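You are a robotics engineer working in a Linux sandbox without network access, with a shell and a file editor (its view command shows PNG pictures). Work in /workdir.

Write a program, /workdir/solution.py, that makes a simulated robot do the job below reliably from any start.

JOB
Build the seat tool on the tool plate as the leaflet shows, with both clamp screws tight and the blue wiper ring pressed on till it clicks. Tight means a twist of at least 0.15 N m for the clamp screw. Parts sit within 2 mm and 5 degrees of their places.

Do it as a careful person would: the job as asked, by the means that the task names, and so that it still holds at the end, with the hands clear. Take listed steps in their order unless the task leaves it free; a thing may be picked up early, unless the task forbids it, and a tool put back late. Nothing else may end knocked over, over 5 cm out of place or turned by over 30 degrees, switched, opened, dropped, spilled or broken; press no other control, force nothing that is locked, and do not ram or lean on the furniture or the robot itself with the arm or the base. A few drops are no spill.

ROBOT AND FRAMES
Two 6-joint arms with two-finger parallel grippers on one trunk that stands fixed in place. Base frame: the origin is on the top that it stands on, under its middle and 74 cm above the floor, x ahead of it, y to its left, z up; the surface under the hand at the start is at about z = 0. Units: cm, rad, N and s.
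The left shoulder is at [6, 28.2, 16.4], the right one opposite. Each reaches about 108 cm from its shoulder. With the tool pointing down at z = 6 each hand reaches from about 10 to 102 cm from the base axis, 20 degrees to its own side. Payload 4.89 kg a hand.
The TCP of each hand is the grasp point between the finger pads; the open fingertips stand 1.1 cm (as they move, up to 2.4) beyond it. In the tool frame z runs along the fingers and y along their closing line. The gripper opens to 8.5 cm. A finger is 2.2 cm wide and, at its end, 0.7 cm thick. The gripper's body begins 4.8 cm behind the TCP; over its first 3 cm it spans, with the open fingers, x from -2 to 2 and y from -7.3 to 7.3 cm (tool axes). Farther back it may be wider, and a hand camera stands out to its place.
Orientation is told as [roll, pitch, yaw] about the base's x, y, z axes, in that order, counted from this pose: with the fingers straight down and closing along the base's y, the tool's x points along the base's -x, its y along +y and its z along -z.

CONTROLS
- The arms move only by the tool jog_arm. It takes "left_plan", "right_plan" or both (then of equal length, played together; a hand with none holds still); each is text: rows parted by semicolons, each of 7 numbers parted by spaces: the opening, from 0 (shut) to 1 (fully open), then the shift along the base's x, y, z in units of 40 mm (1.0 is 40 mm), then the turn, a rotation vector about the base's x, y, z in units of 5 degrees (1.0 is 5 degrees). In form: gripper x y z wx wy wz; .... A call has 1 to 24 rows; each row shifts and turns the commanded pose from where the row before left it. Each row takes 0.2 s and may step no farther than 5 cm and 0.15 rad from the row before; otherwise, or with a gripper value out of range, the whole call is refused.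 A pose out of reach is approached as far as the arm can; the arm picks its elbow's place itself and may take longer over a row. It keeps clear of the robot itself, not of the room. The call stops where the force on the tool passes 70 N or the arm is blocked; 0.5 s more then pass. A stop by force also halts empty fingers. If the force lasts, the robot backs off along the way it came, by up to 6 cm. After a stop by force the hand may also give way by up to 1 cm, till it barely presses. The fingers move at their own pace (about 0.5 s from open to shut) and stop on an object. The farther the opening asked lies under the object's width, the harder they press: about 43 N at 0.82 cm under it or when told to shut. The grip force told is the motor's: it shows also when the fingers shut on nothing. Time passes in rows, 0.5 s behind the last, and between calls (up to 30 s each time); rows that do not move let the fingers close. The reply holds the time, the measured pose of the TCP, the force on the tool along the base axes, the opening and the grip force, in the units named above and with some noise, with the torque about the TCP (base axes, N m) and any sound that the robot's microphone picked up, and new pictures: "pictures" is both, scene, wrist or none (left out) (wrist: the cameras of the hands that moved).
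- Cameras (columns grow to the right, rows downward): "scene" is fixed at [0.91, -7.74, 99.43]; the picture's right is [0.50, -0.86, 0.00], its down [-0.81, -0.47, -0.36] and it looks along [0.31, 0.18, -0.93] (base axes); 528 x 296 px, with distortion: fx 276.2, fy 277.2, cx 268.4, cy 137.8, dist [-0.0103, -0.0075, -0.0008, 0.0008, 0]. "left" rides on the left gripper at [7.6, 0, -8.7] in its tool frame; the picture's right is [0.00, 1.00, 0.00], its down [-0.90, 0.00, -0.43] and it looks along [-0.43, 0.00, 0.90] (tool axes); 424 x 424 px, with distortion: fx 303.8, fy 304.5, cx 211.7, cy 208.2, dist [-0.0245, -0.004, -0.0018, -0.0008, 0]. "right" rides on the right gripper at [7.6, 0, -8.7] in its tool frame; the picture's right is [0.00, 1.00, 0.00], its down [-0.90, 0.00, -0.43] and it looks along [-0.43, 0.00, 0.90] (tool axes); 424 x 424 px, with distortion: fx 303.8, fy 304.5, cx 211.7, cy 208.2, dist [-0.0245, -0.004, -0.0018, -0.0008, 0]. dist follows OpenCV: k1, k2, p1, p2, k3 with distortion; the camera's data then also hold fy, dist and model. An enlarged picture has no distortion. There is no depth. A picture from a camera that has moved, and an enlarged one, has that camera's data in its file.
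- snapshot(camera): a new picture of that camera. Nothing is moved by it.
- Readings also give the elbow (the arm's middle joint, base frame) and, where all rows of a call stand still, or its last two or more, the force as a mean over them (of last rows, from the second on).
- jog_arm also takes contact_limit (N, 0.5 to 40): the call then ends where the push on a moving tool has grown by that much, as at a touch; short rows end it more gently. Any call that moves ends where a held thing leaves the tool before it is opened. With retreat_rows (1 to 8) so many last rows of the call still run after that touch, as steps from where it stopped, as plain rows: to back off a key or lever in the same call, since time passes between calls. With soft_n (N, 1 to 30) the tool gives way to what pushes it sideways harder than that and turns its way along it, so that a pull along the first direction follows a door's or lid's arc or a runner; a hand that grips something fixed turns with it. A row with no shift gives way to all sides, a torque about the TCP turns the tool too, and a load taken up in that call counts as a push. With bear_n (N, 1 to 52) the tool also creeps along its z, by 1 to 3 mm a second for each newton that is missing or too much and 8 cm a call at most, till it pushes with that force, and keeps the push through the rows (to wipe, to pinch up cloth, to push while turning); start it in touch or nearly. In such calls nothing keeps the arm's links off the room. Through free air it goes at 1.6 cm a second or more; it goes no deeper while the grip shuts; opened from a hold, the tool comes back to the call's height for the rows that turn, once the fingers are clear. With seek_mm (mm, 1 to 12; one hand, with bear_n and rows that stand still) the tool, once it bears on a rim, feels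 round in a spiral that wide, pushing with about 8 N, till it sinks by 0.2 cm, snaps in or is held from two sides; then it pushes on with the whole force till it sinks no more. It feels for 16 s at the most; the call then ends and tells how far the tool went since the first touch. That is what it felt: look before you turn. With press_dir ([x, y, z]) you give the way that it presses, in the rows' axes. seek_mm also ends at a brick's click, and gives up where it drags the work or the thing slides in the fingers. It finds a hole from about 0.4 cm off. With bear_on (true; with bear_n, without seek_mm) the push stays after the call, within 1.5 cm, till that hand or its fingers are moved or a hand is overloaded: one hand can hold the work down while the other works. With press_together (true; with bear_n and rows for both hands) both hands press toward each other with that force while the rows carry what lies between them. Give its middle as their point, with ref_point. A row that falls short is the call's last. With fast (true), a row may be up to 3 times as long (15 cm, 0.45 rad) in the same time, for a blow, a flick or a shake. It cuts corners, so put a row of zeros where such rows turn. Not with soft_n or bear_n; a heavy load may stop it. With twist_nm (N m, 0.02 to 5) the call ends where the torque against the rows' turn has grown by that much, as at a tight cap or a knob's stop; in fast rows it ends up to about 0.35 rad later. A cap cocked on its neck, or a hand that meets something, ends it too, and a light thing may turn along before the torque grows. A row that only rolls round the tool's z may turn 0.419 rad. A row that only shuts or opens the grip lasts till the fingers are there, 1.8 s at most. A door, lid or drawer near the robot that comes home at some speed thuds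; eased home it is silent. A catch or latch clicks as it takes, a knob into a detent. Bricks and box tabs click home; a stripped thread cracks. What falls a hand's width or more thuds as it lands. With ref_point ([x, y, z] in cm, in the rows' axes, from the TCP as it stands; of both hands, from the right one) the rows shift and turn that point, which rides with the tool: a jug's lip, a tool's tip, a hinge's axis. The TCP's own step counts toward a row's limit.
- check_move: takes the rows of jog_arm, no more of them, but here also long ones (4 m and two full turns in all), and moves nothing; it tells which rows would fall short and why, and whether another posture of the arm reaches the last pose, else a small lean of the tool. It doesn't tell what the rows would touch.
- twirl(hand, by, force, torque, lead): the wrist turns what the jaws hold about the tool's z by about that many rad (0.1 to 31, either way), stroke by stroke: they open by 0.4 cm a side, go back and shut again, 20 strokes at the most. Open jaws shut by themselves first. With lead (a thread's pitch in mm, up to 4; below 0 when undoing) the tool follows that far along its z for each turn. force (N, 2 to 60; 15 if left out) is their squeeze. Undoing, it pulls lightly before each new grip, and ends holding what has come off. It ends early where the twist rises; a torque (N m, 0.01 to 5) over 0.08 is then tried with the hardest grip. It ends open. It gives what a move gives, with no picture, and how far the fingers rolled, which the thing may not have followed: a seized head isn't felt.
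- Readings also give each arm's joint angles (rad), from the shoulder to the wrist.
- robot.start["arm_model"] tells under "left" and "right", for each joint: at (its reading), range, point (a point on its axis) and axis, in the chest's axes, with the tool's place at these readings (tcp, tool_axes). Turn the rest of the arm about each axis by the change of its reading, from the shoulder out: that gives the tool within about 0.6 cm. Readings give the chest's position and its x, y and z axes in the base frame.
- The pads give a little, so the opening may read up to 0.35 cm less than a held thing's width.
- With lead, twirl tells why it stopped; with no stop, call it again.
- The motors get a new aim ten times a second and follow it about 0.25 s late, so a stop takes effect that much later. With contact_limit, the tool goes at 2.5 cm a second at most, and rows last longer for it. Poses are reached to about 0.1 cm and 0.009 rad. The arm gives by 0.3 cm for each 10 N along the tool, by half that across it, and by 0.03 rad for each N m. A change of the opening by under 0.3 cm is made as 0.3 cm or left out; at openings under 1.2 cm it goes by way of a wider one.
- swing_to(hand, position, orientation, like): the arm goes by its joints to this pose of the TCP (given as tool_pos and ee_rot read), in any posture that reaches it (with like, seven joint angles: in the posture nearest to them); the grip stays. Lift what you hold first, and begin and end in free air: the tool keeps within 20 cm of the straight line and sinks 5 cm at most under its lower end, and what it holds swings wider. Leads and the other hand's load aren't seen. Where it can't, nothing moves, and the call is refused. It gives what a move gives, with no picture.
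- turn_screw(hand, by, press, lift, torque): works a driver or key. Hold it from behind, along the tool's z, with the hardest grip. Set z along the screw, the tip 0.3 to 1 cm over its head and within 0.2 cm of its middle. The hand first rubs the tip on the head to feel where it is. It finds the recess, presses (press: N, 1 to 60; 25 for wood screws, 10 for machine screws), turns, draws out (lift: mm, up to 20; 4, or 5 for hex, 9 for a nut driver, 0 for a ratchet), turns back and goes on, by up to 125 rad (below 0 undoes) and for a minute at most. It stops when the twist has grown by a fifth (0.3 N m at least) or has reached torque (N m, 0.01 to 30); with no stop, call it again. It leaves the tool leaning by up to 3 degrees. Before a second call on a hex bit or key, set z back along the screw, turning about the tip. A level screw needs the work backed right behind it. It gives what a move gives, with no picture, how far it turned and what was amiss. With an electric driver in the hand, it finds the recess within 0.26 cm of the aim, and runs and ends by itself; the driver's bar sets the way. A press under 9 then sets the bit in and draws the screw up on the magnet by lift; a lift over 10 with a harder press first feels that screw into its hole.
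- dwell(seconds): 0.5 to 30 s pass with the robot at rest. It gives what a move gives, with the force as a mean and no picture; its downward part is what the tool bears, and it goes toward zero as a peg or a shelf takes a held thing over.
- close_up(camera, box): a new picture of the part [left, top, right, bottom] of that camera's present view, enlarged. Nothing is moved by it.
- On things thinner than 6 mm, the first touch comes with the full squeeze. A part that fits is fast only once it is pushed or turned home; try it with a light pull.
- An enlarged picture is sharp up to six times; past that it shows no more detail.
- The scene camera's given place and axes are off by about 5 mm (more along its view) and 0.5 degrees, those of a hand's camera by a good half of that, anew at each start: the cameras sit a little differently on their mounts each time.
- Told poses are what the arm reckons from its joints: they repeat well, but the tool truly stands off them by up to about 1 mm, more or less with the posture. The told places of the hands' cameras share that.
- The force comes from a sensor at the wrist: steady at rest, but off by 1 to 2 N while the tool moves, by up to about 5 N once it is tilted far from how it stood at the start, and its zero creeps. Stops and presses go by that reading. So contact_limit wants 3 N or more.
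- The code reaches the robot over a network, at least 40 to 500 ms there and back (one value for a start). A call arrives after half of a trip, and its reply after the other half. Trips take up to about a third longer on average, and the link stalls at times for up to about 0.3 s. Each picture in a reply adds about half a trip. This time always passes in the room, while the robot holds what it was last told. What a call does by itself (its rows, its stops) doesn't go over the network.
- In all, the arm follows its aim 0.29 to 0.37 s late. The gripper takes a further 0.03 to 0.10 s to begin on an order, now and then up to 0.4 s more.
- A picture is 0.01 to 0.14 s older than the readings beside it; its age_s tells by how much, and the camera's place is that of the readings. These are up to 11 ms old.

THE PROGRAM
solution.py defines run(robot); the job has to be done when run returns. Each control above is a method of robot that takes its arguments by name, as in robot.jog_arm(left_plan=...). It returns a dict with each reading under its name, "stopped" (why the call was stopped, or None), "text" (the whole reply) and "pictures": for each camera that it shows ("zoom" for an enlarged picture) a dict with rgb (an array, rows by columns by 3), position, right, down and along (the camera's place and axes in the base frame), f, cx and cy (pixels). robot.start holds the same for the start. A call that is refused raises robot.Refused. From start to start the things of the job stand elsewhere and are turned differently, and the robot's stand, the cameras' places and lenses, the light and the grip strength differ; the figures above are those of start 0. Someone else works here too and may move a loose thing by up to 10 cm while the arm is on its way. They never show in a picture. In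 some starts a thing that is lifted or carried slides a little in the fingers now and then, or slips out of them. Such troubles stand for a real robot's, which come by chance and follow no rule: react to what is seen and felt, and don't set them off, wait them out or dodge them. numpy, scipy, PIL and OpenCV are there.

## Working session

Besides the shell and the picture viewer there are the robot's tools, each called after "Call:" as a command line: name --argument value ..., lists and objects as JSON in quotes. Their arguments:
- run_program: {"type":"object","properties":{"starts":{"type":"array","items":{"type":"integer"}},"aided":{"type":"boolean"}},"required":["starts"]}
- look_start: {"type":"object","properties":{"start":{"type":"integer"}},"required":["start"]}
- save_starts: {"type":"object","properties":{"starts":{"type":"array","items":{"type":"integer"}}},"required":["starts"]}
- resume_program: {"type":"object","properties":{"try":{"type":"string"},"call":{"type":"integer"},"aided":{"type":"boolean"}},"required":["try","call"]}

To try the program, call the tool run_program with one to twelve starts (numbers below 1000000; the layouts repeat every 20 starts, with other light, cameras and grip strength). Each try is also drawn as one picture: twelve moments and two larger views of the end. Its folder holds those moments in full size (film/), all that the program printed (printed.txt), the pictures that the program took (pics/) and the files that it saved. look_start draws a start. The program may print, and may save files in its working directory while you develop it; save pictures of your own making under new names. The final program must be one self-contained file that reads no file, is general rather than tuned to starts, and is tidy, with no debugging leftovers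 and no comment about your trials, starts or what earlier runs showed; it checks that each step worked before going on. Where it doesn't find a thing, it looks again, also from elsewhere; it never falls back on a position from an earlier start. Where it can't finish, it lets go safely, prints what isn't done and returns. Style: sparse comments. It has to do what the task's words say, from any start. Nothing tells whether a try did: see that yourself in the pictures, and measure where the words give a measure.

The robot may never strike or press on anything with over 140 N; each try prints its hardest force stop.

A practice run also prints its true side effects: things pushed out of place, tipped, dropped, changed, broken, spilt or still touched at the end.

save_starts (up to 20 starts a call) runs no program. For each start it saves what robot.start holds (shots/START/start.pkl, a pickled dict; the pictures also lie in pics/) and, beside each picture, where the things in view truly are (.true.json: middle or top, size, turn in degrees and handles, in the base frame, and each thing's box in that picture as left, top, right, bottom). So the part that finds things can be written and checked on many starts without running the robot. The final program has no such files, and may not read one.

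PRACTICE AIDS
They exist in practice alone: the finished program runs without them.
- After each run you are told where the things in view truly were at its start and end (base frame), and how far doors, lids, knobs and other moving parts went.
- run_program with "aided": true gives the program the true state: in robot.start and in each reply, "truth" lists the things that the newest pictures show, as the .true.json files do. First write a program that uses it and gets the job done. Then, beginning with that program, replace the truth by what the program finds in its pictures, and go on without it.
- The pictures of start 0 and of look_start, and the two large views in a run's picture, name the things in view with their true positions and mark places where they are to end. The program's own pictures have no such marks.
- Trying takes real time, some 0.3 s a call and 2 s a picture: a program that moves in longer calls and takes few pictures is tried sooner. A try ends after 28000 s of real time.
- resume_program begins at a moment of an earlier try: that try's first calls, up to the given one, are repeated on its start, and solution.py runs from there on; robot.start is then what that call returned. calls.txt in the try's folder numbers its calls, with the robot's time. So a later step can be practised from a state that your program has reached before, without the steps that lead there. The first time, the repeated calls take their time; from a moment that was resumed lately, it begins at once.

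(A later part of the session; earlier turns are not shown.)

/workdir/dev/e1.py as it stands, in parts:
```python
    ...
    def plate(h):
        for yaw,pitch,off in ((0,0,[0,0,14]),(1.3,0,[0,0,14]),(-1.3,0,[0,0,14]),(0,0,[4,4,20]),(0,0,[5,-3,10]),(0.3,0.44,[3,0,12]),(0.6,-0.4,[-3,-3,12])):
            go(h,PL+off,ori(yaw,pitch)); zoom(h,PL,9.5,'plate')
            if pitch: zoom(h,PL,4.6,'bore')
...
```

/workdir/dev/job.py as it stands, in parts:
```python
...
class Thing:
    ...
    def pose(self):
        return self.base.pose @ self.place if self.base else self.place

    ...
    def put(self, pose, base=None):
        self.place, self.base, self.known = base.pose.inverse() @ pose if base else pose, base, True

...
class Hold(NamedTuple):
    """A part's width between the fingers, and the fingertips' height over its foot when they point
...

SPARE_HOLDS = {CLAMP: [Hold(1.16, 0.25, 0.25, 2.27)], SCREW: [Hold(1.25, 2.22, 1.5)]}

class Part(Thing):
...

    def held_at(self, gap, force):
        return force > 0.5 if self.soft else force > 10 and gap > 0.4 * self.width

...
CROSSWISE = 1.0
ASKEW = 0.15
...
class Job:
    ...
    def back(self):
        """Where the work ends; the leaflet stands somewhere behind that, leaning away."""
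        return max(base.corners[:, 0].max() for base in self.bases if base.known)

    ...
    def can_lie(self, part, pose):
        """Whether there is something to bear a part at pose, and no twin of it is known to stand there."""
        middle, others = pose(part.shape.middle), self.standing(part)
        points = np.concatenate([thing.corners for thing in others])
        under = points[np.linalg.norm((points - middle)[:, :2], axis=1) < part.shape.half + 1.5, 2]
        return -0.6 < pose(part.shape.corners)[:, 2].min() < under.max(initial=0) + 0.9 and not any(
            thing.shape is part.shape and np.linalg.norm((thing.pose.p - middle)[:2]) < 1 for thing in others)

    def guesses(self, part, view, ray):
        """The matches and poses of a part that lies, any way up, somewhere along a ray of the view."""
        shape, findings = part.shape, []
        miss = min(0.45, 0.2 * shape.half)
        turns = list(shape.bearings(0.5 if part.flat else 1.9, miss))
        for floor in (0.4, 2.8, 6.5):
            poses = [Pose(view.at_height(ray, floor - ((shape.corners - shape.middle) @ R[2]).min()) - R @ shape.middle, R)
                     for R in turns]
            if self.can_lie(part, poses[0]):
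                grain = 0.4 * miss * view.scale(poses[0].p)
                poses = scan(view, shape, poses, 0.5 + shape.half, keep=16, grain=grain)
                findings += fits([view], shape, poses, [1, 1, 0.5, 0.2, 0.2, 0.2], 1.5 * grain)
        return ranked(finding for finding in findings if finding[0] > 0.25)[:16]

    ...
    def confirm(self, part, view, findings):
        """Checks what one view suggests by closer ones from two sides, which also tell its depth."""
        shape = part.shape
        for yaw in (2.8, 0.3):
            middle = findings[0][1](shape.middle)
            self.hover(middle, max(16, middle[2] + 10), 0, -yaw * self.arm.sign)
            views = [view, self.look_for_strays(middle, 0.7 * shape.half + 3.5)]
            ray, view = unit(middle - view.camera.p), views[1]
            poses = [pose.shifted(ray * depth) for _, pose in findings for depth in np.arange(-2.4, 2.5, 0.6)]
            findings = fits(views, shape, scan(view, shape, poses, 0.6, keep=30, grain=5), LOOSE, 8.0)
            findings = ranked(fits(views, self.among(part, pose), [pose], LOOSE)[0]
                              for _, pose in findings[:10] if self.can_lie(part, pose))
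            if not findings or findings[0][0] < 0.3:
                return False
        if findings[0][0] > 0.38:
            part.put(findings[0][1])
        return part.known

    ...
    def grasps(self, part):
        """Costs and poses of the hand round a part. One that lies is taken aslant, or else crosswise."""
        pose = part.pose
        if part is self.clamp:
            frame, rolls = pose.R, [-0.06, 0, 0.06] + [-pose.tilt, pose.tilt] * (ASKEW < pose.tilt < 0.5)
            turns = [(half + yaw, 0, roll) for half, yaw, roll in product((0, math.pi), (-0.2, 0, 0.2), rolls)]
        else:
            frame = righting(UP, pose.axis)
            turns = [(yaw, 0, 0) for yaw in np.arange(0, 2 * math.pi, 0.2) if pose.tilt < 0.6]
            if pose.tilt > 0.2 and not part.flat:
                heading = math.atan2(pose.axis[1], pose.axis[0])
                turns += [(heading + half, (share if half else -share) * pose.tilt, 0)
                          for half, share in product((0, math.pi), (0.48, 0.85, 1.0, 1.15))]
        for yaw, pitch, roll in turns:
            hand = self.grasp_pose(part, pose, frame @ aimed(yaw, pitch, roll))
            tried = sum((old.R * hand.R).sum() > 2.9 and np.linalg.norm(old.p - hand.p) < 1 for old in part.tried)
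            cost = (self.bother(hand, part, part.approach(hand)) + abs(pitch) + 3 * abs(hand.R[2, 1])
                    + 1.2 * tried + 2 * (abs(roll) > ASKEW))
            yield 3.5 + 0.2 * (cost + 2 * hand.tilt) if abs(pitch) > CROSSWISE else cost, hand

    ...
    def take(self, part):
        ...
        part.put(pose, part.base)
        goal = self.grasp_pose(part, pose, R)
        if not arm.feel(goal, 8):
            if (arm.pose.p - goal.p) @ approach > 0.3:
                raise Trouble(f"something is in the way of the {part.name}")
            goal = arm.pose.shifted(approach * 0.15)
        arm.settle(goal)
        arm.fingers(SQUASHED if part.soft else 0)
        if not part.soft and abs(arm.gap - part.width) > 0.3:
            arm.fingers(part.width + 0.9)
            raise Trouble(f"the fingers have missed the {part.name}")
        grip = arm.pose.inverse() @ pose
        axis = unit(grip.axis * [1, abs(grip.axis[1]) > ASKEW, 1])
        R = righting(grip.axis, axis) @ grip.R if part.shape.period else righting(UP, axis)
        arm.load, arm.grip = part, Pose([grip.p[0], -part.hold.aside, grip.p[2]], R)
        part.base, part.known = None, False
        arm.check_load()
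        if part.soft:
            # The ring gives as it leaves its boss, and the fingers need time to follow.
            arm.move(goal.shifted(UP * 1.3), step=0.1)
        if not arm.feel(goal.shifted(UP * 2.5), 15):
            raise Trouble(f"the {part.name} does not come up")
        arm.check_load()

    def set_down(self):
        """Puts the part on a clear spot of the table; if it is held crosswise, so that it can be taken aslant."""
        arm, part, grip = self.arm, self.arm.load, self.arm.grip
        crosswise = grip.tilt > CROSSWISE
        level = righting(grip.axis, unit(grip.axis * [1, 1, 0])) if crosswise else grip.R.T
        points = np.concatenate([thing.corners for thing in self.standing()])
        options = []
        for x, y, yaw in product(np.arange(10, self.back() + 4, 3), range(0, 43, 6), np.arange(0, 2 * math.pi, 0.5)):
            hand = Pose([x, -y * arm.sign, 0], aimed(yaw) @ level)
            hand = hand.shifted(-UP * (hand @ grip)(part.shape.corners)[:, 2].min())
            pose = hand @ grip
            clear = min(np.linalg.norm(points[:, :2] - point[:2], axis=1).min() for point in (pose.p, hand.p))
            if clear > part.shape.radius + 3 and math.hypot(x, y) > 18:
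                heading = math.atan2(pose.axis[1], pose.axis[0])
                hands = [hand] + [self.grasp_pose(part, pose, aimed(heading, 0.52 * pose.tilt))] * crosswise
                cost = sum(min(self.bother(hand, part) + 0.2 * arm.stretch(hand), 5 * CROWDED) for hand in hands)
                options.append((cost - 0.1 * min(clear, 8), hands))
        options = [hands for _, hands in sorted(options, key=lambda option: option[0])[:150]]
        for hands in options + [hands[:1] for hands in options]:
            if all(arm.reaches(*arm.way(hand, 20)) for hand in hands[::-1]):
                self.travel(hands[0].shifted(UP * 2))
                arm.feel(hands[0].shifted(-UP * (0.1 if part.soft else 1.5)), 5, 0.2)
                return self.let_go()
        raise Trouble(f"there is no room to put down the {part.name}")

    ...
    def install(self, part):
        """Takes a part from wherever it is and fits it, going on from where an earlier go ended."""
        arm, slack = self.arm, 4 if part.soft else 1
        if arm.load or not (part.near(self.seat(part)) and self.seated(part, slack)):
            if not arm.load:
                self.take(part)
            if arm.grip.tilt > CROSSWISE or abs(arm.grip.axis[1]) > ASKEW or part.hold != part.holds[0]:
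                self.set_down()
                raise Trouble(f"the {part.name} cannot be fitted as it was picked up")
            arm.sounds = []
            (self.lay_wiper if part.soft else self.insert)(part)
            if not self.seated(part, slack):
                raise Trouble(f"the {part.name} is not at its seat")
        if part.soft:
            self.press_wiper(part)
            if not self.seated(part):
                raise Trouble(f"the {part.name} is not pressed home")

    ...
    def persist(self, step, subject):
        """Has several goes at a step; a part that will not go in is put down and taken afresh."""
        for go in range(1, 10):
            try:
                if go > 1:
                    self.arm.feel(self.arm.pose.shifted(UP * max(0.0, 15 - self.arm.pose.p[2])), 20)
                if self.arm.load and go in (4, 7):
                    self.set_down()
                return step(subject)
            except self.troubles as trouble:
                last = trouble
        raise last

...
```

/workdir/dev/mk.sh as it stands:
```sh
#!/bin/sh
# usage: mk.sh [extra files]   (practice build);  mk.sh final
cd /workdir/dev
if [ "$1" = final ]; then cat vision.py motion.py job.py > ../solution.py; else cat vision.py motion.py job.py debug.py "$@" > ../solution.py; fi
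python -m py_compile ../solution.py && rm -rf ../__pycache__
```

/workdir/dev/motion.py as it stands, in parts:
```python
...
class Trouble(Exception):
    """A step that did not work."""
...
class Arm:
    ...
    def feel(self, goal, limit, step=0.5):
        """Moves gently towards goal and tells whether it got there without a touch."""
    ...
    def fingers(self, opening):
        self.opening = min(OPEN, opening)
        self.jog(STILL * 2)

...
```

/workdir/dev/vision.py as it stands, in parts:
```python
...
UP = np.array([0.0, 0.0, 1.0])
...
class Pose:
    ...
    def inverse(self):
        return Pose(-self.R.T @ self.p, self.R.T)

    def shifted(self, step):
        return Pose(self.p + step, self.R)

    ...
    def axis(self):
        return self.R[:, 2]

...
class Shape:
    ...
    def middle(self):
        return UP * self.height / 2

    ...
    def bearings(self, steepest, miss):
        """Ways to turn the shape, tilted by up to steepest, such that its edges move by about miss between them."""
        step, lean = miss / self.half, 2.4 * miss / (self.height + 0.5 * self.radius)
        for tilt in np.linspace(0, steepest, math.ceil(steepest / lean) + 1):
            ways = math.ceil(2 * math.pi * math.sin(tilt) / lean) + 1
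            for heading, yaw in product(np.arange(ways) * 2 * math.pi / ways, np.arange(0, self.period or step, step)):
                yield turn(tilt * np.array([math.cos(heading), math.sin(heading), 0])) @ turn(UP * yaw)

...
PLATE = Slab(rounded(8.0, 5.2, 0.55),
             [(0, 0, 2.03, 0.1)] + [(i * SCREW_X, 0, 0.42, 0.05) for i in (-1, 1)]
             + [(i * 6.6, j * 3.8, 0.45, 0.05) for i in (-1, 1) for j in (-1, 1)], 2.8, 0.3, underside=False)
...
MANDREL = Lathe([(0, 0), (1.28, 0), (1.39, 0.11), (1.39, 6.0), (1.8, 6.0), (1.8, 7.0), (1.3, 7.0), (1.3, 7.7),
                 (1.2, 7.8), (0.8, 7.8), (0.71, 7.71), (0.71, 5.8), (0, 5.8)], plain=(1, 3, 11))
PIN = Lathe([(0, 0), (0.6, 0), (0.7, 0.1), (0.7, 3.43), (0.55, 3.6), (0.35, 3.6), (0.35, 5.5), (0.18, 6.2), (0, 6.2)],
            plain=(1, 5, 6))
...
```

Call:
run_program --starts '[1,4,5,7,8,10]' --aided true

```text
start 1: the program ran to its end; ended at 1426 s after 988 calls; force stops 0; side effects: none; picture: runs/032_start1/film.png
truly, at the start (base frame, cm): tool plate middle [17.5, 8.2, 1.4], turned 169.0 degrees; bronze guide bush middle [28.3, 22.9, 3.0], turned -87.0 degrees; oval clamp middle [20.9, 30.4, 1.8], turned -87.0 degrees; seat mandrel middle [27.8, -10.5, 4.4], turned -78.0 degrees; pilot pin middle [29.5, -18.3, 3.6], turned -78.0 degrees; brass setting ring middle [22.9, -19.7, 1.6], turned -78.0 degrees; blue wiper ring middle [21.2, -11.9, 1.0], turned -78.0 degrees; seat tool leaflet middle [51.8, -5.8, 13.3], turned -78.0 degrees; yellow hex key middle [28.1, 32.5, 6.2], turned -87.0 degrees; mandrel tray middle [25.4, -15.1, 1.0], turned -78.0 degrees
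truly, at the end (base frame, cm): tool plate middle [17.5, 8.1, 1.4], turned 168.0 degrees; bronze guide bush middle [17.5, 8.1, 3.3], turned -160.0 degrees; oval clamp middle [17.4, 8.1, 3.8], turned -13.0 degrees; seat mandrel middle [27.9, -10.4, 4.4], turned -78.0 degrees; pilot pin middle [29.5, -18.3, 3.6], turned -78.0 degrees; brass setting ring middle [22.9, -19.7, 1.6], turned -78.0 degrees; clamp screw middle [21.3, 7.3, 4.2], turned -25.0 degrees; clamp screw middle [13.7, 8.8, 4.2], turned -163.0 degrees; blue wiper ring middle [19.0, 1.4, 2.1], turned -28.0 degrees; mandrel tray middle [25.4, -15.0, 1.0], turned -78.0 degrees; yellow hex key middle [28.1, 32.4, 6.2], turned -87.0 degrees; bush tray middle [24.3, 27.8, 2.4], turned -87.0 degrees; seat tool leaflet middle [51.8, -5.8, 13.3], turned -78.0 degrees
>> drop #50 guide bush 0.05 False
  !! #50 insert the guide bush is not in the fingers
  !! #97 install the guide bush cannot be fitted as it was picked up
>> drop #166 oval clamp 0.30 False
  !! #166 insert the oval clamp is not in the fingers
  !! #184 take something is in the way of the oval clamp
  !! #290 install the first clamp screw cannot be fitted as it was picked up
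>> drop #325 first clamp screw 0.70 True
  !! #325 insert the first clamp screw is not in the fingers
  !! #382 install the first clamp screw cannot be fitted as it was picked up
>> drop #458 second clamp screw 0.08 False
  !! #458 insert the second clamp screw is not in the fingers
>> drop #539 wiper ring 0.70 True
  !! #539 lay_wiper the wiper ring is not in the fingers
  !! #595 find the wiper ring is not to be seen
  !! #651 find the wiper ring is not to be seen
  !! #707 find the wiper ring is not to be seen
  !! #763 find the wiper ring is not to be seen
  !! #819 find the wiper ring is not to be seen
  !! #875 find the wiper ring is not to be seen
  !! #931 find the wiper ring is not to be seen
  !! #987 find the wiper ring is not to be seen
Trouble: the wiper ring is not to be seen
Not done: fitting the wiper ring, fitting the seat mandrel, fitting the pilot pin, fitting the setting ring
END #988 t1426 cpu 341

start 4: the program ran to its end; ended at 855 s after 544 calls; force stops 0; side effects: none; picture: runs/032_start4/film.png
truly, at the start (base frame, cm): tool plate middle [25.4, -8.4, 1.4], turned -169.0 degrees; bronze guide bush middle [28.6, 10.8, 3.0], turned -90.0 degrees; oval clamp middle [21.6, 18.8, 1.8], turned -90.0 degrees; seat mandrel middle [29.2, -23.8, 4.4], turned -93.0 degrees; pilot pin middle [28.8, -31.8, 3.6], turned -93.0 degrees; brass setting ring middle [22.0, -31.4, 1.6], turned -93.0 degrees; clamp screw middle [23.8, 10.8, 2.0], turned -90.0 degrees; clamp screw middle [20.2, 10.8, 2.0], turned -90.0 degrees; blue wiper ring middle [22.4, -23.5, 1.0], turned -93.0 degrees; seat tool leaflet middle [51.9, -0.2, 13.3], turned -95.0 degrees; yellow hex key middle [29.0, 20.4, 6.2], turned -90.0 degrees; bush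 tray middle [25.0, 16.0, 2.4], turned -90.0 degrees
truly, at the end (base frame, cm): tool plate middle [25.5, -8.2, 1.4], turned -169.0 degrees; bronze guide bush middle [25.5, -8.2, 3.3], turned -89.0 degrees; oval clamp middle [25.4, -8.2, 3.8], turned -153.0 degrees; seat mandrel middle [29.2, -23.8, 4.4], turned -93.0 degrees; pilot pin middle [28.8, -31.8, 3.6], turned -93.0 degrees; brass setting ring middle [22.0, -31.4, 1.6], turned -93.0 degrees; clamp screw middle [30.5, -9.2, 3.3], turned 162.0 degrees; clamp screw middle [20.2, 10.8, 2.0], turned -90.0 degrees; blue wiper ring middle [22.4, -23.5, 1.0], turned -93.0 degrees; seat tool leaflet middle [51.9, -0.2, 13.3], turned -95.0 degrees; mandrel tray middle [25.6, -27.6, 1.0], turned -93.0 degrees; yellow hex key middle [29.0, 20.3, 6.2], turned -90.0 degrees; bush tray middle [25.0, 16.0, 2.4], turned -90.0 degrees
>> drop #47 guide bush 0.00 False
  !! #47 insert the guide bush is not in the fingers
>> drop #129 oval clamp 0.15 False
  !! #129 insert the oval clamp is not in the fingers
>> drop #189 first clamp screw 1.00 False
  !! #189 insert the first clamp screw is not in the fingers
  !! #249 insert the first clamp screw does not go into its seat
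  !! #268 insert the first clamp screw does not go into its seat
  !! #318 install the first clamp screw cannot be fitted as it was picked up
  !! #369 insert the first clamp screw does not go into its seat
  !! #404 install the first clamp screw is not at its seat
  !! #473 install the first clamp screw is not at its seat
  !! #508 take something is in the way of the first clamp screw
  !! #543 take something is in the way of the first clamp screw
Trouble: something is in the way of the first clamp screw
Not done: fitting the first clamp screw, fitting the second clamp screw, fitting the wiper ring, fitting the seat mandrel, fitting the pilot pin, fitting the setting ring
END #544 t855 cpu 155

start 5: the program ran to its end; ended at 1333 s after 950 calls; force stops 0; side effects: none; picture: runs/032_start5/film.png
truly, at the start (base frame, cm): tool plate middle [31.4, 1.1, 1.4], turned 88.0 degrees; bronze guide bush middle [33.6, 15.8, 3.0], turned -90.0 degrees; oval clamp middle [26.6, 23.8, 1.8], turned -90.0 degrees; seat mandrel middle [34.3, -19.7, 4.4], turned -111.0 degrees; pilot pin middle [31.3, -27.1, 3.6], turned -111.0 degrees; brass setting ring middle [25.0, -24.6, 1.6], turned -111.0 degrees; clamp screw middle [28.8, 15.8, 2.0], turned -90.0 degrees; clamp screw middle [25.2, 15.8, 2.0], turned -90.0 degrees; blue wiper ring middle [27.9, -17.2, 1.0], turned -111.0 degrees; seat tool leaflet middle [58.0, -10.6, 13.3], turned -88.0 degrees; yellow hex key middle [34.0, 25.4, 6.2], turned -90.0 degrees; mandrel tray middle [29.6, -22.1, 1.0], turned -111.0 degrees; bush tray middle [30.0, 21.0, 2.4], turned -90.0 degrees
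truly, at the end (base frame, cm): tool plate middle [33.3, 1.2, 1.4], turned 87.0 degrees; bronze guide bush middle [33.3, 1.2, 3.3], turned -74.0 degrees; oval clamp middle [33.2, 1.2, 3.8], turned -94.0 degrees; seat mandrel middle [34.3, -19.7, 4.4], turned -111.0 degrees; pilot pin middle [31.3, -27.1, 3.6], turned -111.0 degrees; brass setting ring middle [25.0, -24.6, 1.6], turned -111.0 degrees; clamp screw middle [33.1, 1.3, 1.8], turned 161.0 degrees; clamp screw middle [25.2, 15.8, 2.0], turned -90.0 degrees; blue wiper ring middle [27.9, -17.2, 1.0], turned -111.0 degrees; yellow hex key middle [34.0, 25.4, 6.2], turned -90.0 degrees; seat tool leaflet middle [59.4, -11.1, 13.3], turned -91.0 degrees; bush tray middle [30.0, 21.0, 2.4], turned -90.0 degrees; mandrel tray middle [29.6, -22.1, 1.0], turned -111.0 degrees
>> drop #46 guide bush 0.30 True
  !! #46 insert the guide bush is not in the fingers
>> drop #113 oval clamp 1.00 False
  !! #113 insert the oval clamp is not in the fingers
>> drop #194 first clamp screw 0.85 False
  !! #194 insert the first clamp screw is not in the fingers
  !! #233 take something is in the way of the right hand
  !! #352 take something is in the way of the right hand
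  !! #468 take something is in the way of the right hand
  !! #590 take something is in the way of the right hand
  !! #706 take something is in the way of the right hand
  !! #820 take something is in the way of the right hand
  !! #930 take something is in the way of the right hand
  !! #949 take something is in the way of the right hand
Trouble: something is in the way of the right hand
Not done: fitting the first clamp screw, fitting the second clamp screw, fitting the wiper ring, fitting the seat mandrel, fitting the pilot pin, fitting the setting ring
END #950 t1333 cpu 422

start 7: the program ran to its end; ended at 1998 s after 1254 calls; force stops 0; side effects: none; picture: runs/032_start7/film.png
truly, at the start (base frame, cm): tool plate middle [31.7, -9.2, 1.4], turned -11.0 degrees; bronze guide bush middle [33.6, 5.8, 3.0], turned -90.0 degrees; oval clamp middle [26.6, 13.8, 1.8], turned -90.0 degrees; seat mandrel middle [32.7, -26.4, 4.4], turned -84.0 degrees; pilot pin middle [33.5, -34.4, 3.6], turned -84.0 degrees; clamp screw middle [28.8, 5.8, 2.0], turned -90.0 degrees; clamp screw middle [25.2, 5.8, 2.0], turned -90.0 degrees; blue wiper ring middle [26.0, -27.1, 1.0], turned -84.0 degrees; yellow hex key middle [34.0, 15.4, 6.2], turned -90.0 degrees; seat tool leaflet middle [57.8, -13.8, 13.3], turned -89.0 degrees; bush tray middle [30.0, 11.0, 2.4], turned -90.0 degrees; mandrel tray middle [29.7, -30.7, 1.0], turned -84.0 degrees
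truly, at the end (base frame, cm): tool plate middle [31.7, -9.2, 1.4], turned -11.0 degrees; bronze guide bush middle [31.7, -9.2, 3.3], turned -77.0 degrees; oval clamp middle [31.7, -9.2, 3.8], turned -11.0 degrees; seat mandrel middle [31.7, -9.2, 4.5], turned 64.0 degrees; pilot pin middle [31.6, -30.2, 1.2], turned -152.0 degrees; brass setting ring middle [26.7, -35.1, 1.6], turned -84.0 degrees; clamp screw middle [35.5, -9.9, 4.2], turned -40.0 degrees; clamp screw middle [27.9, -8.4, 4.2], turned -90.0 degrees; blue wiper ring middle [31.7, -9.2, 5.7], turned 9.0 degrees; mandrel tray middle [29.7, -30.7, 1.0], turned -84.0 degrees; seat tool leaflet middle [57.8, -13.8, 13.3], turned -89.0 degrees
>> drop #45 guide bush 0.50 False
  !! #45 insert the guide bush is not in the fingers
>> drop #112 oval clamp 0.03 False
  !! #112 insert the oval clamp is not in the fingers
>> drop #182 first clamp screw 0.30 True
  !! #182 insert the first clamp screw is not in the fingers
>> drop #246 second clamp screw 0.70 False
  !! #246 insert the second clamp screw is not in the fingers
  !! #276 install the second clamp screw cannot be fitted as it was picked up
  !! #341 confirm the right arm cannot reach the place
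  !! #360 take something is in the way of the right hand
  !! #459 take something is in the way of the second clamp screw
>> drop #594 wiper ring 0.15 True
  !! #594 lay_wiper the wiper ring is not in the fingers
  !! #623 take the wiper ring is not in the fingers
  !! #664 take the wiper ring is not in the fingers
>> drop #765 seat mandrel 0.05 False
  !! #765 insert the seat mandrel is not in the fingers
  !! #799 confirm the left arm cannot reach the place
  !! #848 install the seat mandrel cannot be fitted as it was picked up
>> drop #916 pilot pin 0.03 False
  !! #916 insert the pilot pin is not in the fingers
  !! #949 take something is in the way of the pilot pin
  !! #984 take something is in the way of the pilot pin
  !! #1039 take something is in the way of the pilot pin
  !! #1075 take something is in the way of the pilot pin
  !! #1128 take something is in the way of the pilot pin
  !! #1164 take something is in the way of the pilot pin
  !! #1217 take something is in the way of the pilot pin
  !! #1253 take something is in the way of the pilot pin
Trouble: something is in the way of the pilot pin
Not done: fitting the pilot pin, fitting the setting ring
END #1254 t1998 cpu 612

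start 8: the program ran to its end; ended at 1190 s after 645 calls; force stops 0; side effects: none; picture: runs/032_start8/film.png
truly, at the start (base frame, cm): tool plate middle [28.1, -7.0, 1.4], turned -121.0 degrees; bronze guide bush middle [32.5, 9.1, 3.0], turned -91.0 degrees; oval clamp middle [25.6, 17.2, 1.8], turned -91.0 degrees; seat mandrel middle [34.7, -23.9, 4.4], turned -89.0 degrees; pilot pin middle [34.9, -31.9, 3.6], turned -89.0 degrees; brass setting ring middle [28.1, -32.1, 1.6], turned -89.0 degrees; blue wiper ring middle [27.9, -24.1, 1.0], turned -89.0 degrees; seat tool leaflet middle [56.1, 2.9, 13.3], turned -78.0 degrees; yellow hex key middle [33.0, 18.7, 6.2], turned -91.0 degrees; bush tray middle [28.9, 14.4, 2.4], turned -91.0 degrees; mandrel tray middle [31.4, -28.0, 1.0], turned -89.0 degrees
truly, at the end (base frame, cm): tool plate middle [28.1, -7.0, 1.4], turned -121.0 degrees; bronze guide bush middle [28.1, -7.0, 3.3], turned -92.0 degrees; oval clamp middle [28.1, -7.1, 3.8], turned -121.0 degrees; seat mandrel middle [34.7, -23.9, 4.4], turned -89.0 degrees; pilot pin middle [34.9, -31.9, 3.6], turned -89.0 degrees; brass setting ring middle [28.1, -32.1, 1.6], turned -89.0 degrees; clamp screw middle [18.0, -1.6, 0.5], turned -33.0 degrees; clamp screw middle [24.1, 9.2, 2.0], turned -91.0 degrees; blue wiper ring middle [27.9, -24.1, 1.0], turned -89.0 degrees; yellow hex key middle [33.0, 18.7, 6.2], turned -91.0 degrees; bush tray middle [28.9, 14.4, 2.4], turned -91.0 degrees; mandrel tray middle [31.4, -28.0, 1.0], turned -89.0 degrees; seat tool leaflet middle [56.1, 2.9, 13.3], turned -78.0 degrees
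>> drop #45 guide bush 0.85 True
  !! #45 insert the guide bush is not in the fingers
>> drop #129 oval clamp 0.85 True
  !! #129 insert the oval clamp is not in the fingers
>> drop #188 first clamp screw 1.00 False
  !! #188 insert the first clamp screw is not in the fingers
  !! #225 take the first clamp screw is no longer where it was
  !! #262 take something is in the way of the first clamp screw
  !! #326 take something is in the way of the first clamp screw
  !! #389 take something is in the way of the first clamp screw
  !! #515 take something is in the way of the first clamp screw
  !! #574 take something is in the way of the first clamp screw
  !! #635 seat_yaw the right arm cannot reach the place
  !! #644 install the first clamp screw cannot be fitted as it was picked up
Trouble: the first clamp screw cannot be fitted as it was picked up
Not done: fitting the first clamp screw, fitting the second clamp screw, fitting the wiper ring, fitting the seat mandrel, fitting the pilot pin, fitting the setting ring
END #645 t1190 cpu 248

start 10: the program ran to its end; ended at 556 s after 267 calls; force stops 0; side effects: none; picture: runs/032_start10/film.png
truly, at the start (base frame, cm): tool plate middle [26.2, 0.1, 1.4], turned 44.0 degrees; bronze guide bush middle [28.1, 16.3, 3.0], turned -88.0 degrees; oval clamp middle [20.8, 24.0, 1.8], turned -88.0 degrees; seat mandrel middle [30.2, -17.0, 4.4], turned -93.0 degrees; pilot pin middle [29.8, -25.0, 3.6], turned -93.0 degrees; brass setting ring middle [23.0, -24.6, 1.6], turned -93.0 degrees; blue wiper ring middle [23.4, -16.6, 1.0], turned -93.0 degrees; seat tool leaflet middle [48.7, -8.8, 13.3], turned -85.0 degrees; yellow hex key middle [28.2, 25.9, 6.2], turned -88.0 degrees; bush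 tray middle [24.3, 21.4, 2.4], turned -88.0 degrees; mandrel tray middle [26.6, -20.8, 1.0], turned -93.0 degrees
truly, at the end (base frame, cm): tool plate middle [26.2, 0.1, 1.4], turned 44.0 degrees; bronze guide bush middle [33.6, 18.7, 2.6], turned -62.0 degrees; oval clamp middle [20.8, 24.0, 1.8], turned -88.0 degrees; seat mandrel middle [30.2, -17.0, 4.4], turned -93.0 degrees; pilot pin middle [29.8, -25.0, 3.6], turned -93.0 degrees; brass setting ring middle [23.0, -24.6, 1.6], turned -93.0 degrees; clamp screw middle [23.3, 16.1, 2.0], turned -88.0 degrees; blue wiper ring middle [23.4, -16.6, 1.0], turned -93.0 degrees; yellow hex key middle [28.1, 25.9, 6.2], turned -88.0 degrees; bush tray middle [24.3, 21.4, 2.4], turned -88.0 degrees; seat tool leaflet middle [48.7, -8.8, 13.3], turned -85.0 degrees
>> drop #45 guide bush 0.00 False
  !! #45 insert the guide bush is not in the fingers
  !! #81 take the fingers have missed the guide bush
  !! #108 take the fingers have missed the guide bush
  !! #131 take the fingers have missed the guide bush
  !! #159 take the fingers have missed the guide bush
  !! #187 take the fingers have missed the guide bush
  !! #215 take the fingers have missed the guide bush
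  !! #241 take the fingers have missed the guide bush
  !! #266 take the fingers have missed the guide bush
Trouble: the fingers have missed the guide bush
Not done: fitting the guide bush, fitting the oval clamp, fitting the first clamp screw, fitting the second clamp screw, fitting the wiper ring, fitting the seat mandrel, fitting the pilot pin, fitting the setting ring
END #267 t556 cpu 172
```

```bash
cd /workdir; F='hunt m |find m|search m|confirm m|confirm ->| install | take [a-z]* [a-z]*( [a-z]*)?$'; grep -Ev "$F" runs/032_start10/log.txt | sed -n '/>> drop/,$p' | cut -c1-170 | head -30; echo;  grep -Ev "$F" runs/032_start7/log.txt | sed -n '/>> drop #916/,$p' | cut -c1-170 | head -28; echo; grep -Ev "$F" runs/032_start4/log.txt | sed -n '/>> drop #189/,$p' | cut -c1-200 | head -64
```

```text
>> drop #45 guide bush 0.00 False
  !! #45 insert the guide bush is not in the fingers
#59 t95 hunt guide bush [29.2  16.51  0.  ] 1.50
    found [31.32 18.19 3.67 y2.8 t114.3] true-est [ 0.01 -0.   -0.04] tilt 114
    grasp [0.00 0.00 0.00 y5.2 t0.0]
    ov24 take m 0.71 [31.32 18.19 3.61 y2.8 t114.3] true-est [0.01 0.01 0.02] tilt 114
  !! #81 take the fingers have missed the guide bush
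#83 t151 hunt guide bush [31.32 18.19  0.  ] 1.50
    found [31.32 18.20 3.68 y-8.5 t114.5] true-est [ 0.02  0.03 -0.05] tilt 114
    grasp [0.00 0.00 0.00 y6.7 t0.0]
    ov29 take m 0.69 [31.30 18.21 3.63 y-8.5 t114.5] true-est [0.04 0.03 0.01] tilt 114
  !! #108 take the fingers have missed the guide bush
#110 t208 hunt guide bush [31.3  18.21  0.  ] 1.50
    found [31.31 18.20 3.63 y-12.8 t114.5] true-est [0.04 0.01 0.  ] tilt 114
    grasp [0.00 0.00 0.00 y-172.7 t0.0]
    ov34 take m 0.63 [31.29 18.21 3.59 y-12.8 t114.5] true-est [ 0.05 -0.    0.04] tilt 114
  !! #131 take the fingers have missed the guide bush
#133 t267 hunt guide bush [31.29 18.21  0.  ] 1.50
    found [31.32 18.22 3.70 y-7.6 t114.8] true-est [ 0.03 -0.03 -0.06] tilt 114
    grasp [0.00 0.00 0.00 y7.7 t0.0]
    ov39 take m 0.69 [31.30 18.20 3.65 y-7.6 t114.8] true-est [ 0.05 -0.01 -0.01] tilt 114
  !! #159 take the fingers have missed the guide bush
#161 t326 hunt guide bush [31.3 18.2  0. ] 1.50
    found [31.31 18.27 3.70 y0.8 t114.7] true-est [ 0.04  0.03 -0.06] tilt 114
    grasp [0.00 0.00 0.00 y-172.2 t0.0]
    ov44 take m 0.62 [31.30 18.25 3.63 y0.8 t114.7] true-est [0.05 0.05 0.01] tilt 114
  !! #187 take the fingers have missed the guide bush
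#189 t390 hunt guide bush [31.3  18.25  0.  ] 1.50
    found [31.32 18.29 3.69 y-18.4 t114.7] true-est [ 0.03  0.01 -0.04] tilt 114
    grasp [0.00 0.00 0.00 y7.5 t0.0]

>> drop #916 pilot pin 0.03 False
  !! #916 insert the pilot pin is not in the fingers
#930 t1438 hunt pilot pin [ 33.13 -32.94   0.  ] -1.50
    found [33.31 -33.01 0.71 y-18.3 t92.0] true-est [-0.27  0.08  0.6 ] tilt 90
    grasp [0.00 0.00 0.00 y-62.1 t0.0]
    ov285 take m 0.57 [33.29 -33.34 0.71 y-18.3 t92.0] true-est [-0.24  0.4   0.6 ] tilt 90
      #949 t1479 contact_limit=8 [31.08, -28.99, 4.26] F [1.8, 0.8, 1.4] Mz -0.04 gap 1.6 0.0 stopped in row 4 (left hand): touch 
  !! #949 take something is in the way of the pilot pin
#963 t1499 hunt pilot pin [ 33.29 -33.34   0.  ] -1.50
    found [33.34 -32.98 0.54 y4.8 t93.3] true-est [-0.3   0.04  0.84] tilt 90
    grasp [0.00 0.00 0.00 y-62.5 t0.0]
    ov297 take m 0.54 [33.41 -33.51 0.54 y4.8 t93.3] true-est [-0.38  0.57  0.84] tilt 90
      #984 t1538 contact_limit=8 [31.17, -28.94, 4.24] F [0.9, 0.7, 1.4] Mz -0.03 gap 1.6 0.7 stopped in row 4 (left hand): touch 
  !! #984 take something is in the way of the pilot pin
#998 t1559 hunt pilot pin [ 33.41 -33.51   0.  ] -1.50
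#1017 t1590 hunt pilot pin [ 33.41 -33.51   0.  ] -0.20
    found [33.35 -32.99 0.44 y-7.2 t89.5] true-est [-0.28  0.06  0.73] tilt 90
    grasp [0.00 0.00 0.00 y-61.5 t0.0]
    ov318 take m 0.67 [33.31 -33.25 0.44 y-7.2 t89.5] true-est [-0.23  0.32  0.73] tilt 90
      #1039 t1634 contact_limit=8 [31.06, -28.92, 4.25] F [1.5, 0.7, 1.6] Mz -0.05 gap 1.64 0.2 stopped in row 4 (left hand): touch 
  !! #1039 take something is in the way of the pilot pin
#1053 t1654 hunt pilot pin [ 33.31 -33.25   0.  ] -1.50
    found [33.31 -33.00 0.67 y25.0 t91.7] true-est [-0.26  0.06  0.62] tilt 90
    grasp [0.00 0.00 0.00 y-62.1 t0.0]
    ov329 take m 0.61 [33.33 -33.36 0.67 y25.0 t91.7] true-est [-0.28  0.42  0.62] tilt 90
      #1075 t1694 contact_limit=8 [31.12, -28.98, 4.25] F [1.3, 0.4, 1.4] Mz -0.04 gap 1.55 0.1 stopped in row 4 (left hand): touch 
  !! #1075 take something is in the way of the pilot pin
#1089 t1714 hunt pilot pin [ 33.33 -33.36   0.  ] -1.50

>> drop #189 first clamp screw 1.00 False
  !! #189 insert the first clamp screw is not in the fingers
    ov48 seated m 0.21 [28.96 -7.94 2.79 y11.4 t0.2] true-est [-3.56 -0.46 -2.89] tilt 0
    ov49 check_plate m 0.80 [25.39 -8.38 -0.01 y11.3 t0.0] 
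    ov50 seated m 0.14 [29.30 -7.86 2.78 y11.3 t0.2] true-est [-3.9  -0.54 -2.88] tilt 0
    ov51 check_plate m 0.80 [25.46 -8.41 -0.01 y11.3 t0.0] 
    ov52 seated m 0.19 [29.14 -7.88 2.77 y11.3 t0.2] true-est [-3.74 -0.51 -2.87] tilt 0
    seated -> False
#204 t335 hunt first clamp screw [29.45 -7.9   0.  ] 1.50
    found [26.54 -0.83 0.26 y2.4 t79.6] true-est [ 0.02 -0.01 -0.03] tilt 81
    grasp [0.00 0.00 0.00 y104.0 t41.4]
    ov61 take m 0.53 [26.53 -0.76 0.26 y2.4 t79.6] true-est [ 0.02 -0.07 -0.03] tilt 81
        T#230 clamp screw [26.1  0.6  3. ] turn -144.00 tilt 82
        T#230 clamp screw [20.2 10.8  2. ] turn -90.00 tilt 0
#230 t372 insert first clamp screw
    seat_yaw -> 1.77
        T#233 clamp screw [27.2 -2.6 10.8] turn -91.00 tilt 41
        T#234 clamp screw [27.  -2.6  8.6] turn -91.00 tilt 41
        T#234 clamp screw [20.2 10.8  2. ] turn -90.00 tilt 0
    ov62 check_plate m 0.80 [25.43 -8.37 -0.01 y11.6 t0.0] 
    ov63 check_grip m 0.45 [27.39 -3.42 7.48 y112.9 t38.4] true-est [-0.04 -0.04 -0.05] tilt 41
    ov64 check_grip m 0.49 [27.31 -3.24 7.21 y112.9 t38.0] true-est [ 0.04 -0.21  0.21] tilt 41
    grip [-1.38 0.05 -4.33 y0.1 t38.3] [35.48 -0.32] 1.25
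    seat_yaw -> 1.77
        T#238 clamp screw [29.2 -7.3 11.1] turn -103.00 tilt 4
        T#239 clamp screw [29.3 -7.2  7. ] turn -103.00 tilt 4
        T#239 clamp screw [20.2 10.8  2. ] turn -90.00 tilt 0
    ov65 check_grip m 0.37 [29.42 -7.49 5.61 y112.7 t0.2] true-est [-0.11  0.3  -0.11] tilt 4
    ov66 check_grip m 0.45 [29.14 -7.53 6.39 y113.0 t0.4] true-est [ 0.16  0.32 -0.89] tilt 4
    ov67 check_grip m 0.36 [29.06 -6.95 5.15 y112.6 t15.4] true-est [ 0.4  -0.62  0.4 ] tilt 4
    grip [-0.86 0.17 -3.77 y0.2 t38.8] [35.87 -0.55] 1.16
        T#241 clamp screw [29.4 -7.3  5.6] turn -103.00 tilt 4
        T#244 clamp screw [29.1 -7.3  4.8] turn -98.00 tilt 4
        T#244 clamp screw [20.2 10.8  2. ] turn -90.00 tilt 0
        T#245 clamp screw [29.3 -7.4  5.5] turn -98.00 tilt 3
        T#246 clamp screw [29.3 -7.4  4.3] turn -98.00 tilt 2
        T#246 clamp screw [20.2 10.8  2. ] turn -90.00 tilt 0
      #246 t393 contact_limit=6 [30.01, -9.15, 6.89] F [0.4, -0.1, 0.0] Mz 0.11 gap 1.12 28.4 stopped in row 7 (right hand): touch 
      #247 t398 bear_n=8 seek_mm=4 press_dir=[0, 0, -1] [30.03, -9.31, 6.81] F [1.2, 1.4, -0.4] Mz 0.1 gap 1.12 27.9 the right tool went since the first touch: [0.0, -0.14, -0.06] | stopped in row 3 (
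      #248 t399 contact_limit=6 [30.02, -9.32, 6.85] F [0.1, 0.9, 1.7] Mz 0.13 gap 1.12 27.7 stopped in row 3 (right hand): touch 
        T#249 clamp screw [29.3 -7.5  6.4] turn -98.00 tilt 0
  !! #249 insert the first clamp screw does not go into its seat
        T#250 clamp screw [29.3 -7.6 12.3] turn -99.00 tilt 1
        T#250 clamp screw [20.2 10.8  2. ] turn -90.00 tilt 0
#250 t404 insert first clamp screw
    seat_yaw -> 1.77
        T#253 clamp screw [27.  -2.3 10.8] turn -104.00 tilt 39
        T#254 clamp screw [27.  -2.3  7.7] turn -104.00 tilt 39
        T#254 clamp screw [20.2 10.8  2. ] turn -90.00 tilt 0
    ov68 check_plate m 0.78 [25.52 -8.22 -0.01 y11.7 t0.0] 
    ov69 check_grip m 0.38 [27.02 -2.76 7.17 y112.7 t38.9] true-est [ 0.32 -0.42 -0.64] tilt 39
    ov70 check_grip m 0.39 [27.29 -3.43 8.07 y112.7 t40.8] true-est [ 0.07  0.22 -1.51] tilt 39
    ov71 check_grip m 0.39 [26.99 -2.64 7.16 y112.8 t47.4] true-est [ 0.41 -0.69 -0.48] tilt 39
    grip [-0.72 0.22 -3.77 y0.3 t38.8] [35.91 -0.57] 1.12
    seat_yaw -> 1.77
        T#258 clamp screw [29.5 -7.3 11.4] turn -97.00 tilt 0
        T#259 clamp screw [29.4 -7.3  6.3] turn -97.00 tilt 0
        T#259 clamp screw [20.2 10.8  2. ] turn -90.00 tilt 0
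    ov72 check_grip m 0.38 [29.44 -7.32 5.65 y112.6 t0.3] true-est [-0.03  0.02 -0.85] tilt 0
    ov73 check_grip m 0.43 [29.86 -8.97 5.96 y113.0 t0.9] true-est [-0.46  1.65 -1.16] tilt 0
    ov74 check_grip m 0.48 [28.86 -6.43 5.37 y112.7 t12.6] true-est [ 0.67 -1.17 -0.53] tilt 0
    grip [-0.00 0.22 -4.63 y0.2 t51.5] [44.84 -0.59] 1.12
        T#261 clamp screw [29.9 -8.4  5.6] turn -99.00 tilt 22
        T#264 oval clamp [25.5 -8.2  4. ] turn -168.00 tilt 6
```

```bash
cd /workdir; grep -n -B4 -A1 "T#[0-9]* seat tool leaflet" runs/032_start5/log.txt | tail -22 | cut -c1-200; grep -n "T#[0-9]* tool plate" runs/032_start5/log.txt | cut -c1-100;  F='hunt m |find m|search m|confirm m|confirm ->| install | take [a-z]* [a-z]*( [a-z]*)?$'; grep -Ev "$F" runs/032_start5/log.txt | sed -n '/>> drop #194/,$p' | cut -c1-170 | head -24; echo; grep -Ev "$F" runs/032_start8/log.txt | sed -n '/>> drop #188/,$p' | grep -E 'found|!!|grasp|touch' | cut -c1-170 | head -34
```

```text
8-        T#1 clamp screw [28.8 15.8  2. ] turn -90.00 tilt 0
9-        T#1 clamp screw [25.2 15.8  2. ] turn -90.00 tilt 0
10-        T#1 blue wiper ring [ 27.9 -17.2   1. ] turn -111.00 tilt 0
11-        T#1 yellow hex key [34.  25.4  6.2] turn -90.00 tilt 0
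12:        T#1 seat tool leaflet [ 58.  -10.6  13.3] turn -88.00 tilt 0
13-        T#1 bush tray [30.  21.   2.4] turn -90.00 tilt 0
--
247-    ov123 hunt m 0.49 [51.39 0.86 2.19 y-4.3 t110.0] true-est [-18.61  -0.97  -0.27] tilt 0
248-    ov124 hunt m 0.36 [32.03 -2.02 0.51 y0.8 t35.0] true-est [ 0.69  3.86 -0.33] tilt 0
249-    ov125 hunt m 0.37 [33.60 -3.97 2.87 y0.0 t11.0] true-est [-0.5   5.56 -2.54] tilt 49
250-    ov126 confirm m 0.36 [52.12 1.58 0.41 y-5.1 t76.8] true-est [-18.93  -1.84   0.65] tilt 0
251:        T#328 seat tool leaflet [ 58.6 -10.8  13.3] turn -90.00 tilt 0
252-    ov127 confirm m 0.38 [51.57 1.69 -2.11 y-1.9 t74.4] true-est [-18.42  -1.93   3.11] tilt 0
--
613-    ov376 hunt m 0.31 [29.45 -17.80 0.44 y1.8 t25.6] true-est [ 3.47 18.48 -0.39] tilt 0
614-    ov377 hunt m 0.33 [31.96 -2.01 0.60 y0.6 t38.7] true-est [ 0.73  3.91 -0.37] tilt 0
615-    ov378 hunt m 0.35 [32.44 -3.05 2.86 y0.3 t33.6] true-est [ 0.13  4.99 -2.31] tilt 49
616-    ov379 confirm m 0.35 [52.76 2.17 0.49 y-3.1 t51.6] true-est [-19.79  -2.1   -0.02] tilt 0
617:        T#795 seat tool leaflet [ 59.4 -11.1  13.3] turn -91.00 tilt 0
618-    ov380 confirm m 0.26 [52.18 1.73 -1.16 y0.5 t56.8] true-est [-19.23  -1.74   1.74] tilt 0
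2:        T#1 tool plate [31.4  1.1  1.4] turn 88.00 tilt 0
84:        T#113 tool plate [33.3  1.2  1.4] turn 87.00 tilt 0
>> drop #194 first clamp screw 0.85 False
  !! #194 insert the first clamp screw is not in the fingers
#196 t364 hunt first clamp screw [3.231e+01 3.000e-02 0.000e+00] 1.50
#216 t389 hunt first clamp screw [3.231e+01 3.000e-02 0.000e+00] 0.20
    found [34.10 1.49 1.00 y-3.9 t11.0] true-est [-1.28 -0.14 -0.67] tilt 49
    grasp [0.00 0.00 0.00 y-4.8 t11.0]
      #233 t418 contact_limit=10 [35.43, 1.25, 8.1] F [-1.0, 0.0, 0.8] Mz 0.0 gap 2.13 0.4 stopped in row 13 (right hand): touch 
  !! #233 take something is in the way of the right hand
#235 t423 hunt first clamp screw [34.1   1.49  0.  ] 1.50
#255 t449 hunt first clamp screw [34.1   1.49  0.  ] 0.20
#275 t480 hunt first clamp screw [26.1   9.49  0.  ] 2.40
#295 t502 hunt first clamp screw [26.1  -6.51  0.  ] 1.50
#315 t529 hunt first clamp screw [38.87 -6.51  0.  ] 1.50
        T#328 seat tool leaflet [ 58.6 -10.8  13.3] turn -90.00 tilt 0
#335 t554 hunt first clamp screw [38.87  9.49  0.  ] 1.50
    found [32.10 1.22 0.81 y-2.2 t46.8] true-est [-0.09  0.01 -0.04] tilt 49
    grasp [0.00 0.00 0.00 y3.9 t7.0]
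      #352 t578 contact_limit=10 [35.58, 1.51, 8.05] F [-0.3, 0.1, 1.0] Mz 0.02 gap 2.16 0.5 stopped in row 15 (right hand): touch 
  !! #352 take something is in the way of the right hand
#354 t583 hunt first clamp screw [32.1   1.22  0.  ] 1.50
#374 t610 hunt first clamp screw [32.1   1.22  0.  ] 0.20
#394 t641 hunt first clamp screw [24.1   9.22  0.  ] 2.40
#411 t655 hunt first clamp screw [24.1  -6.78  0.  ] 1.50
#431 t678 hunt first clamp screw [38.87 -6.78  0.  ] 1.50

  !! #188 insert the first clamp screw is not in the fingers
    found [29.02 -1.85 2.69 y7.9 t84.3] true-est [ 0.89 -0.04  0.46] tilt 82
    grasp [0.00 0.00 0.00 y94.1 t0.0]
  !! #225 take the first clamp screw is no longer where it was
    found [29.79 -1.71 2.45 y2.6 t79.7] true-est [ 0.07 -0.17  0.58] tilt 82
    grasp [0.00 0.00 0.00 y-87.6 t0.0]
      #262 t522 contact_limit=8 [29.83, 0.26, 5.25] F [0.7, -0.4, -0.2] Mz 0.0 gap 2.2 0.0 stopped in row 6 (right hand): touch 
  !! #262 take something is in the way of the first clamp screw
    found [29.71 -1.76 2.60 y-5.8 t79.8] true-est [ 0.14 -0.12  0.44] tilt 82
    grasp [0.00 0.00 0.00 y91.9 t0.0]
      #326 t635 contact_limit=8 [29.66, 0.72, 5.26] F [0.3, -0.8, 0.1] Mz 0.02 gap 2.12 0.0 stopped in row 6 (right hand): touch 
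  !! #326 take something is in the way of the first clamp screw
    found [29.86 -1.69 2.32 y4.2 t77.6] true-est [-0.02 -0.17  0.66] tilt 82
    grasp [0.00 0.00 0.00 y91.6 t11.6]
      #389 t743 contact_limit=8 [29.69, 1.07, 5.43] F [0.5, -1.2, -0.5] Mz 0.01 gap 2.2 0.2 stopped in row 6 (right hand): touch 
  !! #389 take something is in the way of the first clamp screw
    found [29.76 -1.72 2.36 y3.6 t78.3] true-est [ 0.09 -0.14  0.63] tilt 82
    grasp [0.00 0.00 0.00 y-87.9 t0.0]
      #515 t957 contact_limit=8 [29.82, 0.25, 5.25] F [-0.2, -1.2, 0.4] Mz 0.0 gap 2.12 0.0 stopped in row 6 (right hand): touch 
  !! #515 take something is in the way of the first clamp screw
    found [29.71 -1.74 2.36 y1.0 t78.9] true-est [ 0.12 -0.14  0.65] tilt 82
    grasp [0.00 0.00 0.00 y90.9 t11.8]
      #574 t1056 contact_limit=8 [29.72, 0.66, 5.42] F [0.1, -0.9, 1.0] Mz 0.0 gap 2.12 0.0 stopped in row 6 (right hand): touch 
  !! #574 take something is in the way of the first clamp screw
    found [29.66 -1.88 3.30 y8.1 t81.7] true-est [ 0.21 -0.   -0.22] tilt 82
    grasp [0.00 0.00 0.00 y92.7 t42.5]
  !! #635 seat_yaw the right arm cannot reach the place
      #642 t1184 contact_limit=5 [19.05, 0.11, 3.07] F [1.7, -2.6, -0.1] Mz -0.13 gap 1.12 36.2 stopped in row 6 (right hand): touch 
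```

```bash
cd /workdir; python - <<'E'
p='dev/job.py'; s=open(p).read()
def rep(a,b,n=1):
    global s
    assert s.count(a)==n,(a,s.count(a)); s=s.replace(a,b)
rep('''SCREW: [Hold(1.25, 2.22, 1.5)]}''','''SCREW: [Hold(1.25, 2.22, 1.5)],
               MANDREL: [Hold(2.75, 5.9, 3.9)], PIN: [Hold(1.38, 2.0, 2.0)]}''')
rep('''    def held_at(self, gap, force):''','''    def fit_to_fit(self, grip):
        """Whether the part can be brought to its seat as it is held."""
        return self.hold == self.holds[0] and grip.tilt < (ASKEW if self.flat else CROSSWISE)

    def held_at(self, gap, force):'''.replace("fit_to_fit","held_well"))
rep("if arm.grip.tilt > CROSSWISE or abs(arm.grip.axis[1]) > ASKEW or part.hold != part.holds[0]:","if not part.held_well(arm.grip):")
rep('''        if not part.soft and abs(arm.gap - part.width) > 0.3:
            arm.fingers(part.width + 0.9)
            raise Trouble(f"the fingers have missed the {part.name}")
        grip = arm.pose.inverse() @ pose
''','''        grip = arm.pose.inverse() @ pose
        if part.held_well(grip) and not part.soft and abs(arm.gap - part.width) > 0.3:
            arm.fingers(part.width + 0.9)
            raise Trouble(f"the fingers have missed the {part.name}")
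''')
rep("        arm.fingers(part.width + 0.9)\n        arm.feel(arm.pose.shifted(UP * (part.shape.height","        arm.fingers(max(part.width, arm.gap) + 0.9)\n        arm.feel(arm.pose.shifted(UP * (part.shape.height")
rep("crosswise = grip.tilt > CROSSWISE\n","crosswise = grip.tilt > CROSSWISE and not part.flat\n")
rep("            if pose.tilt > 0.2 and not part.flat:","            if pose.tilt > (0.5 if part.flat else 0.2):")
rep("shape.bearings(0.5 if part.flat else 1.9, miss)","shape.bearings(0.5 if part is self.clamp else 1.9, miss)")
rep('''        return -0.6 < pose(part.shape.corners)[:, 2].min() < under.max(initial=0) + 0.9 and not any(
            thing.shape is part.shape and np.linalg.norm((thing.pose.p - middle)[:2]) < 1 for thing in others)
''','''        borne = -0.6 < pose(part.shape.corners)[:, 2].min() < under.max(initial=0) + 0.9
        twin = any(thing.shape is part.shape and np.linalg.norm((thing.pose.p - middle)[:2]) < 1 for thing in others)
        return borne and not twin and middle[0] < self.back() + 6

    def resting(self, part, pose):
        """The pose of a lying part, raised out of the table, a tray's floor or the plate."""
        corners = pose(part.shape.corners)
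        floor = np.zeros(len(corners))
        for base in self.bases:
            half, top = ((7.6, 4.8), PLATE.height) if base is self.plate else ((9.1, 7.1), 0.5)
            floor[base.known & (abs(base.pose.inverse()(corners)[:, :2]) < half).all(1)] = top
        return pose.shifted(UP * np.clip((floor - corners[:, 2]).max(), 0, 0.9 * (pose.tilt > CROSSWISE)))
''')
rep("part.put(findings[0][1])","part.put(self.resting(part, findings[0][1]))")
rep("for go in range(1, 10):","for go in range(1, 13):")
rep("go in (4, 7)","go % 3 == 1")
open(p,'w').write(s)
E
grep -n "go % 3" -B6 -A8 dev/job.py; dev/mk.sh f1.py
```

```text
671-    def persist(self, step, subject):
672-        """Has several goes at a step; a part that will not go in is put down and taken afresh."""
673-        for go in range(1, 13):
674-            try:
675-                if go > 1:
676-                    self.arm.feel(self.arm.pose.shifted(UP * max(0.0, 15 - self.arm.pose.p[2])), 20)
677:                if self.arm.load and go % 3 == 1:
678-                    self.set_down()
679-                return step(subject)
680-            except self.troubles as trouble:
681-                last = trouble
682-        raise last
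683-
684-    def build(self):
685-        while self.steps:
```

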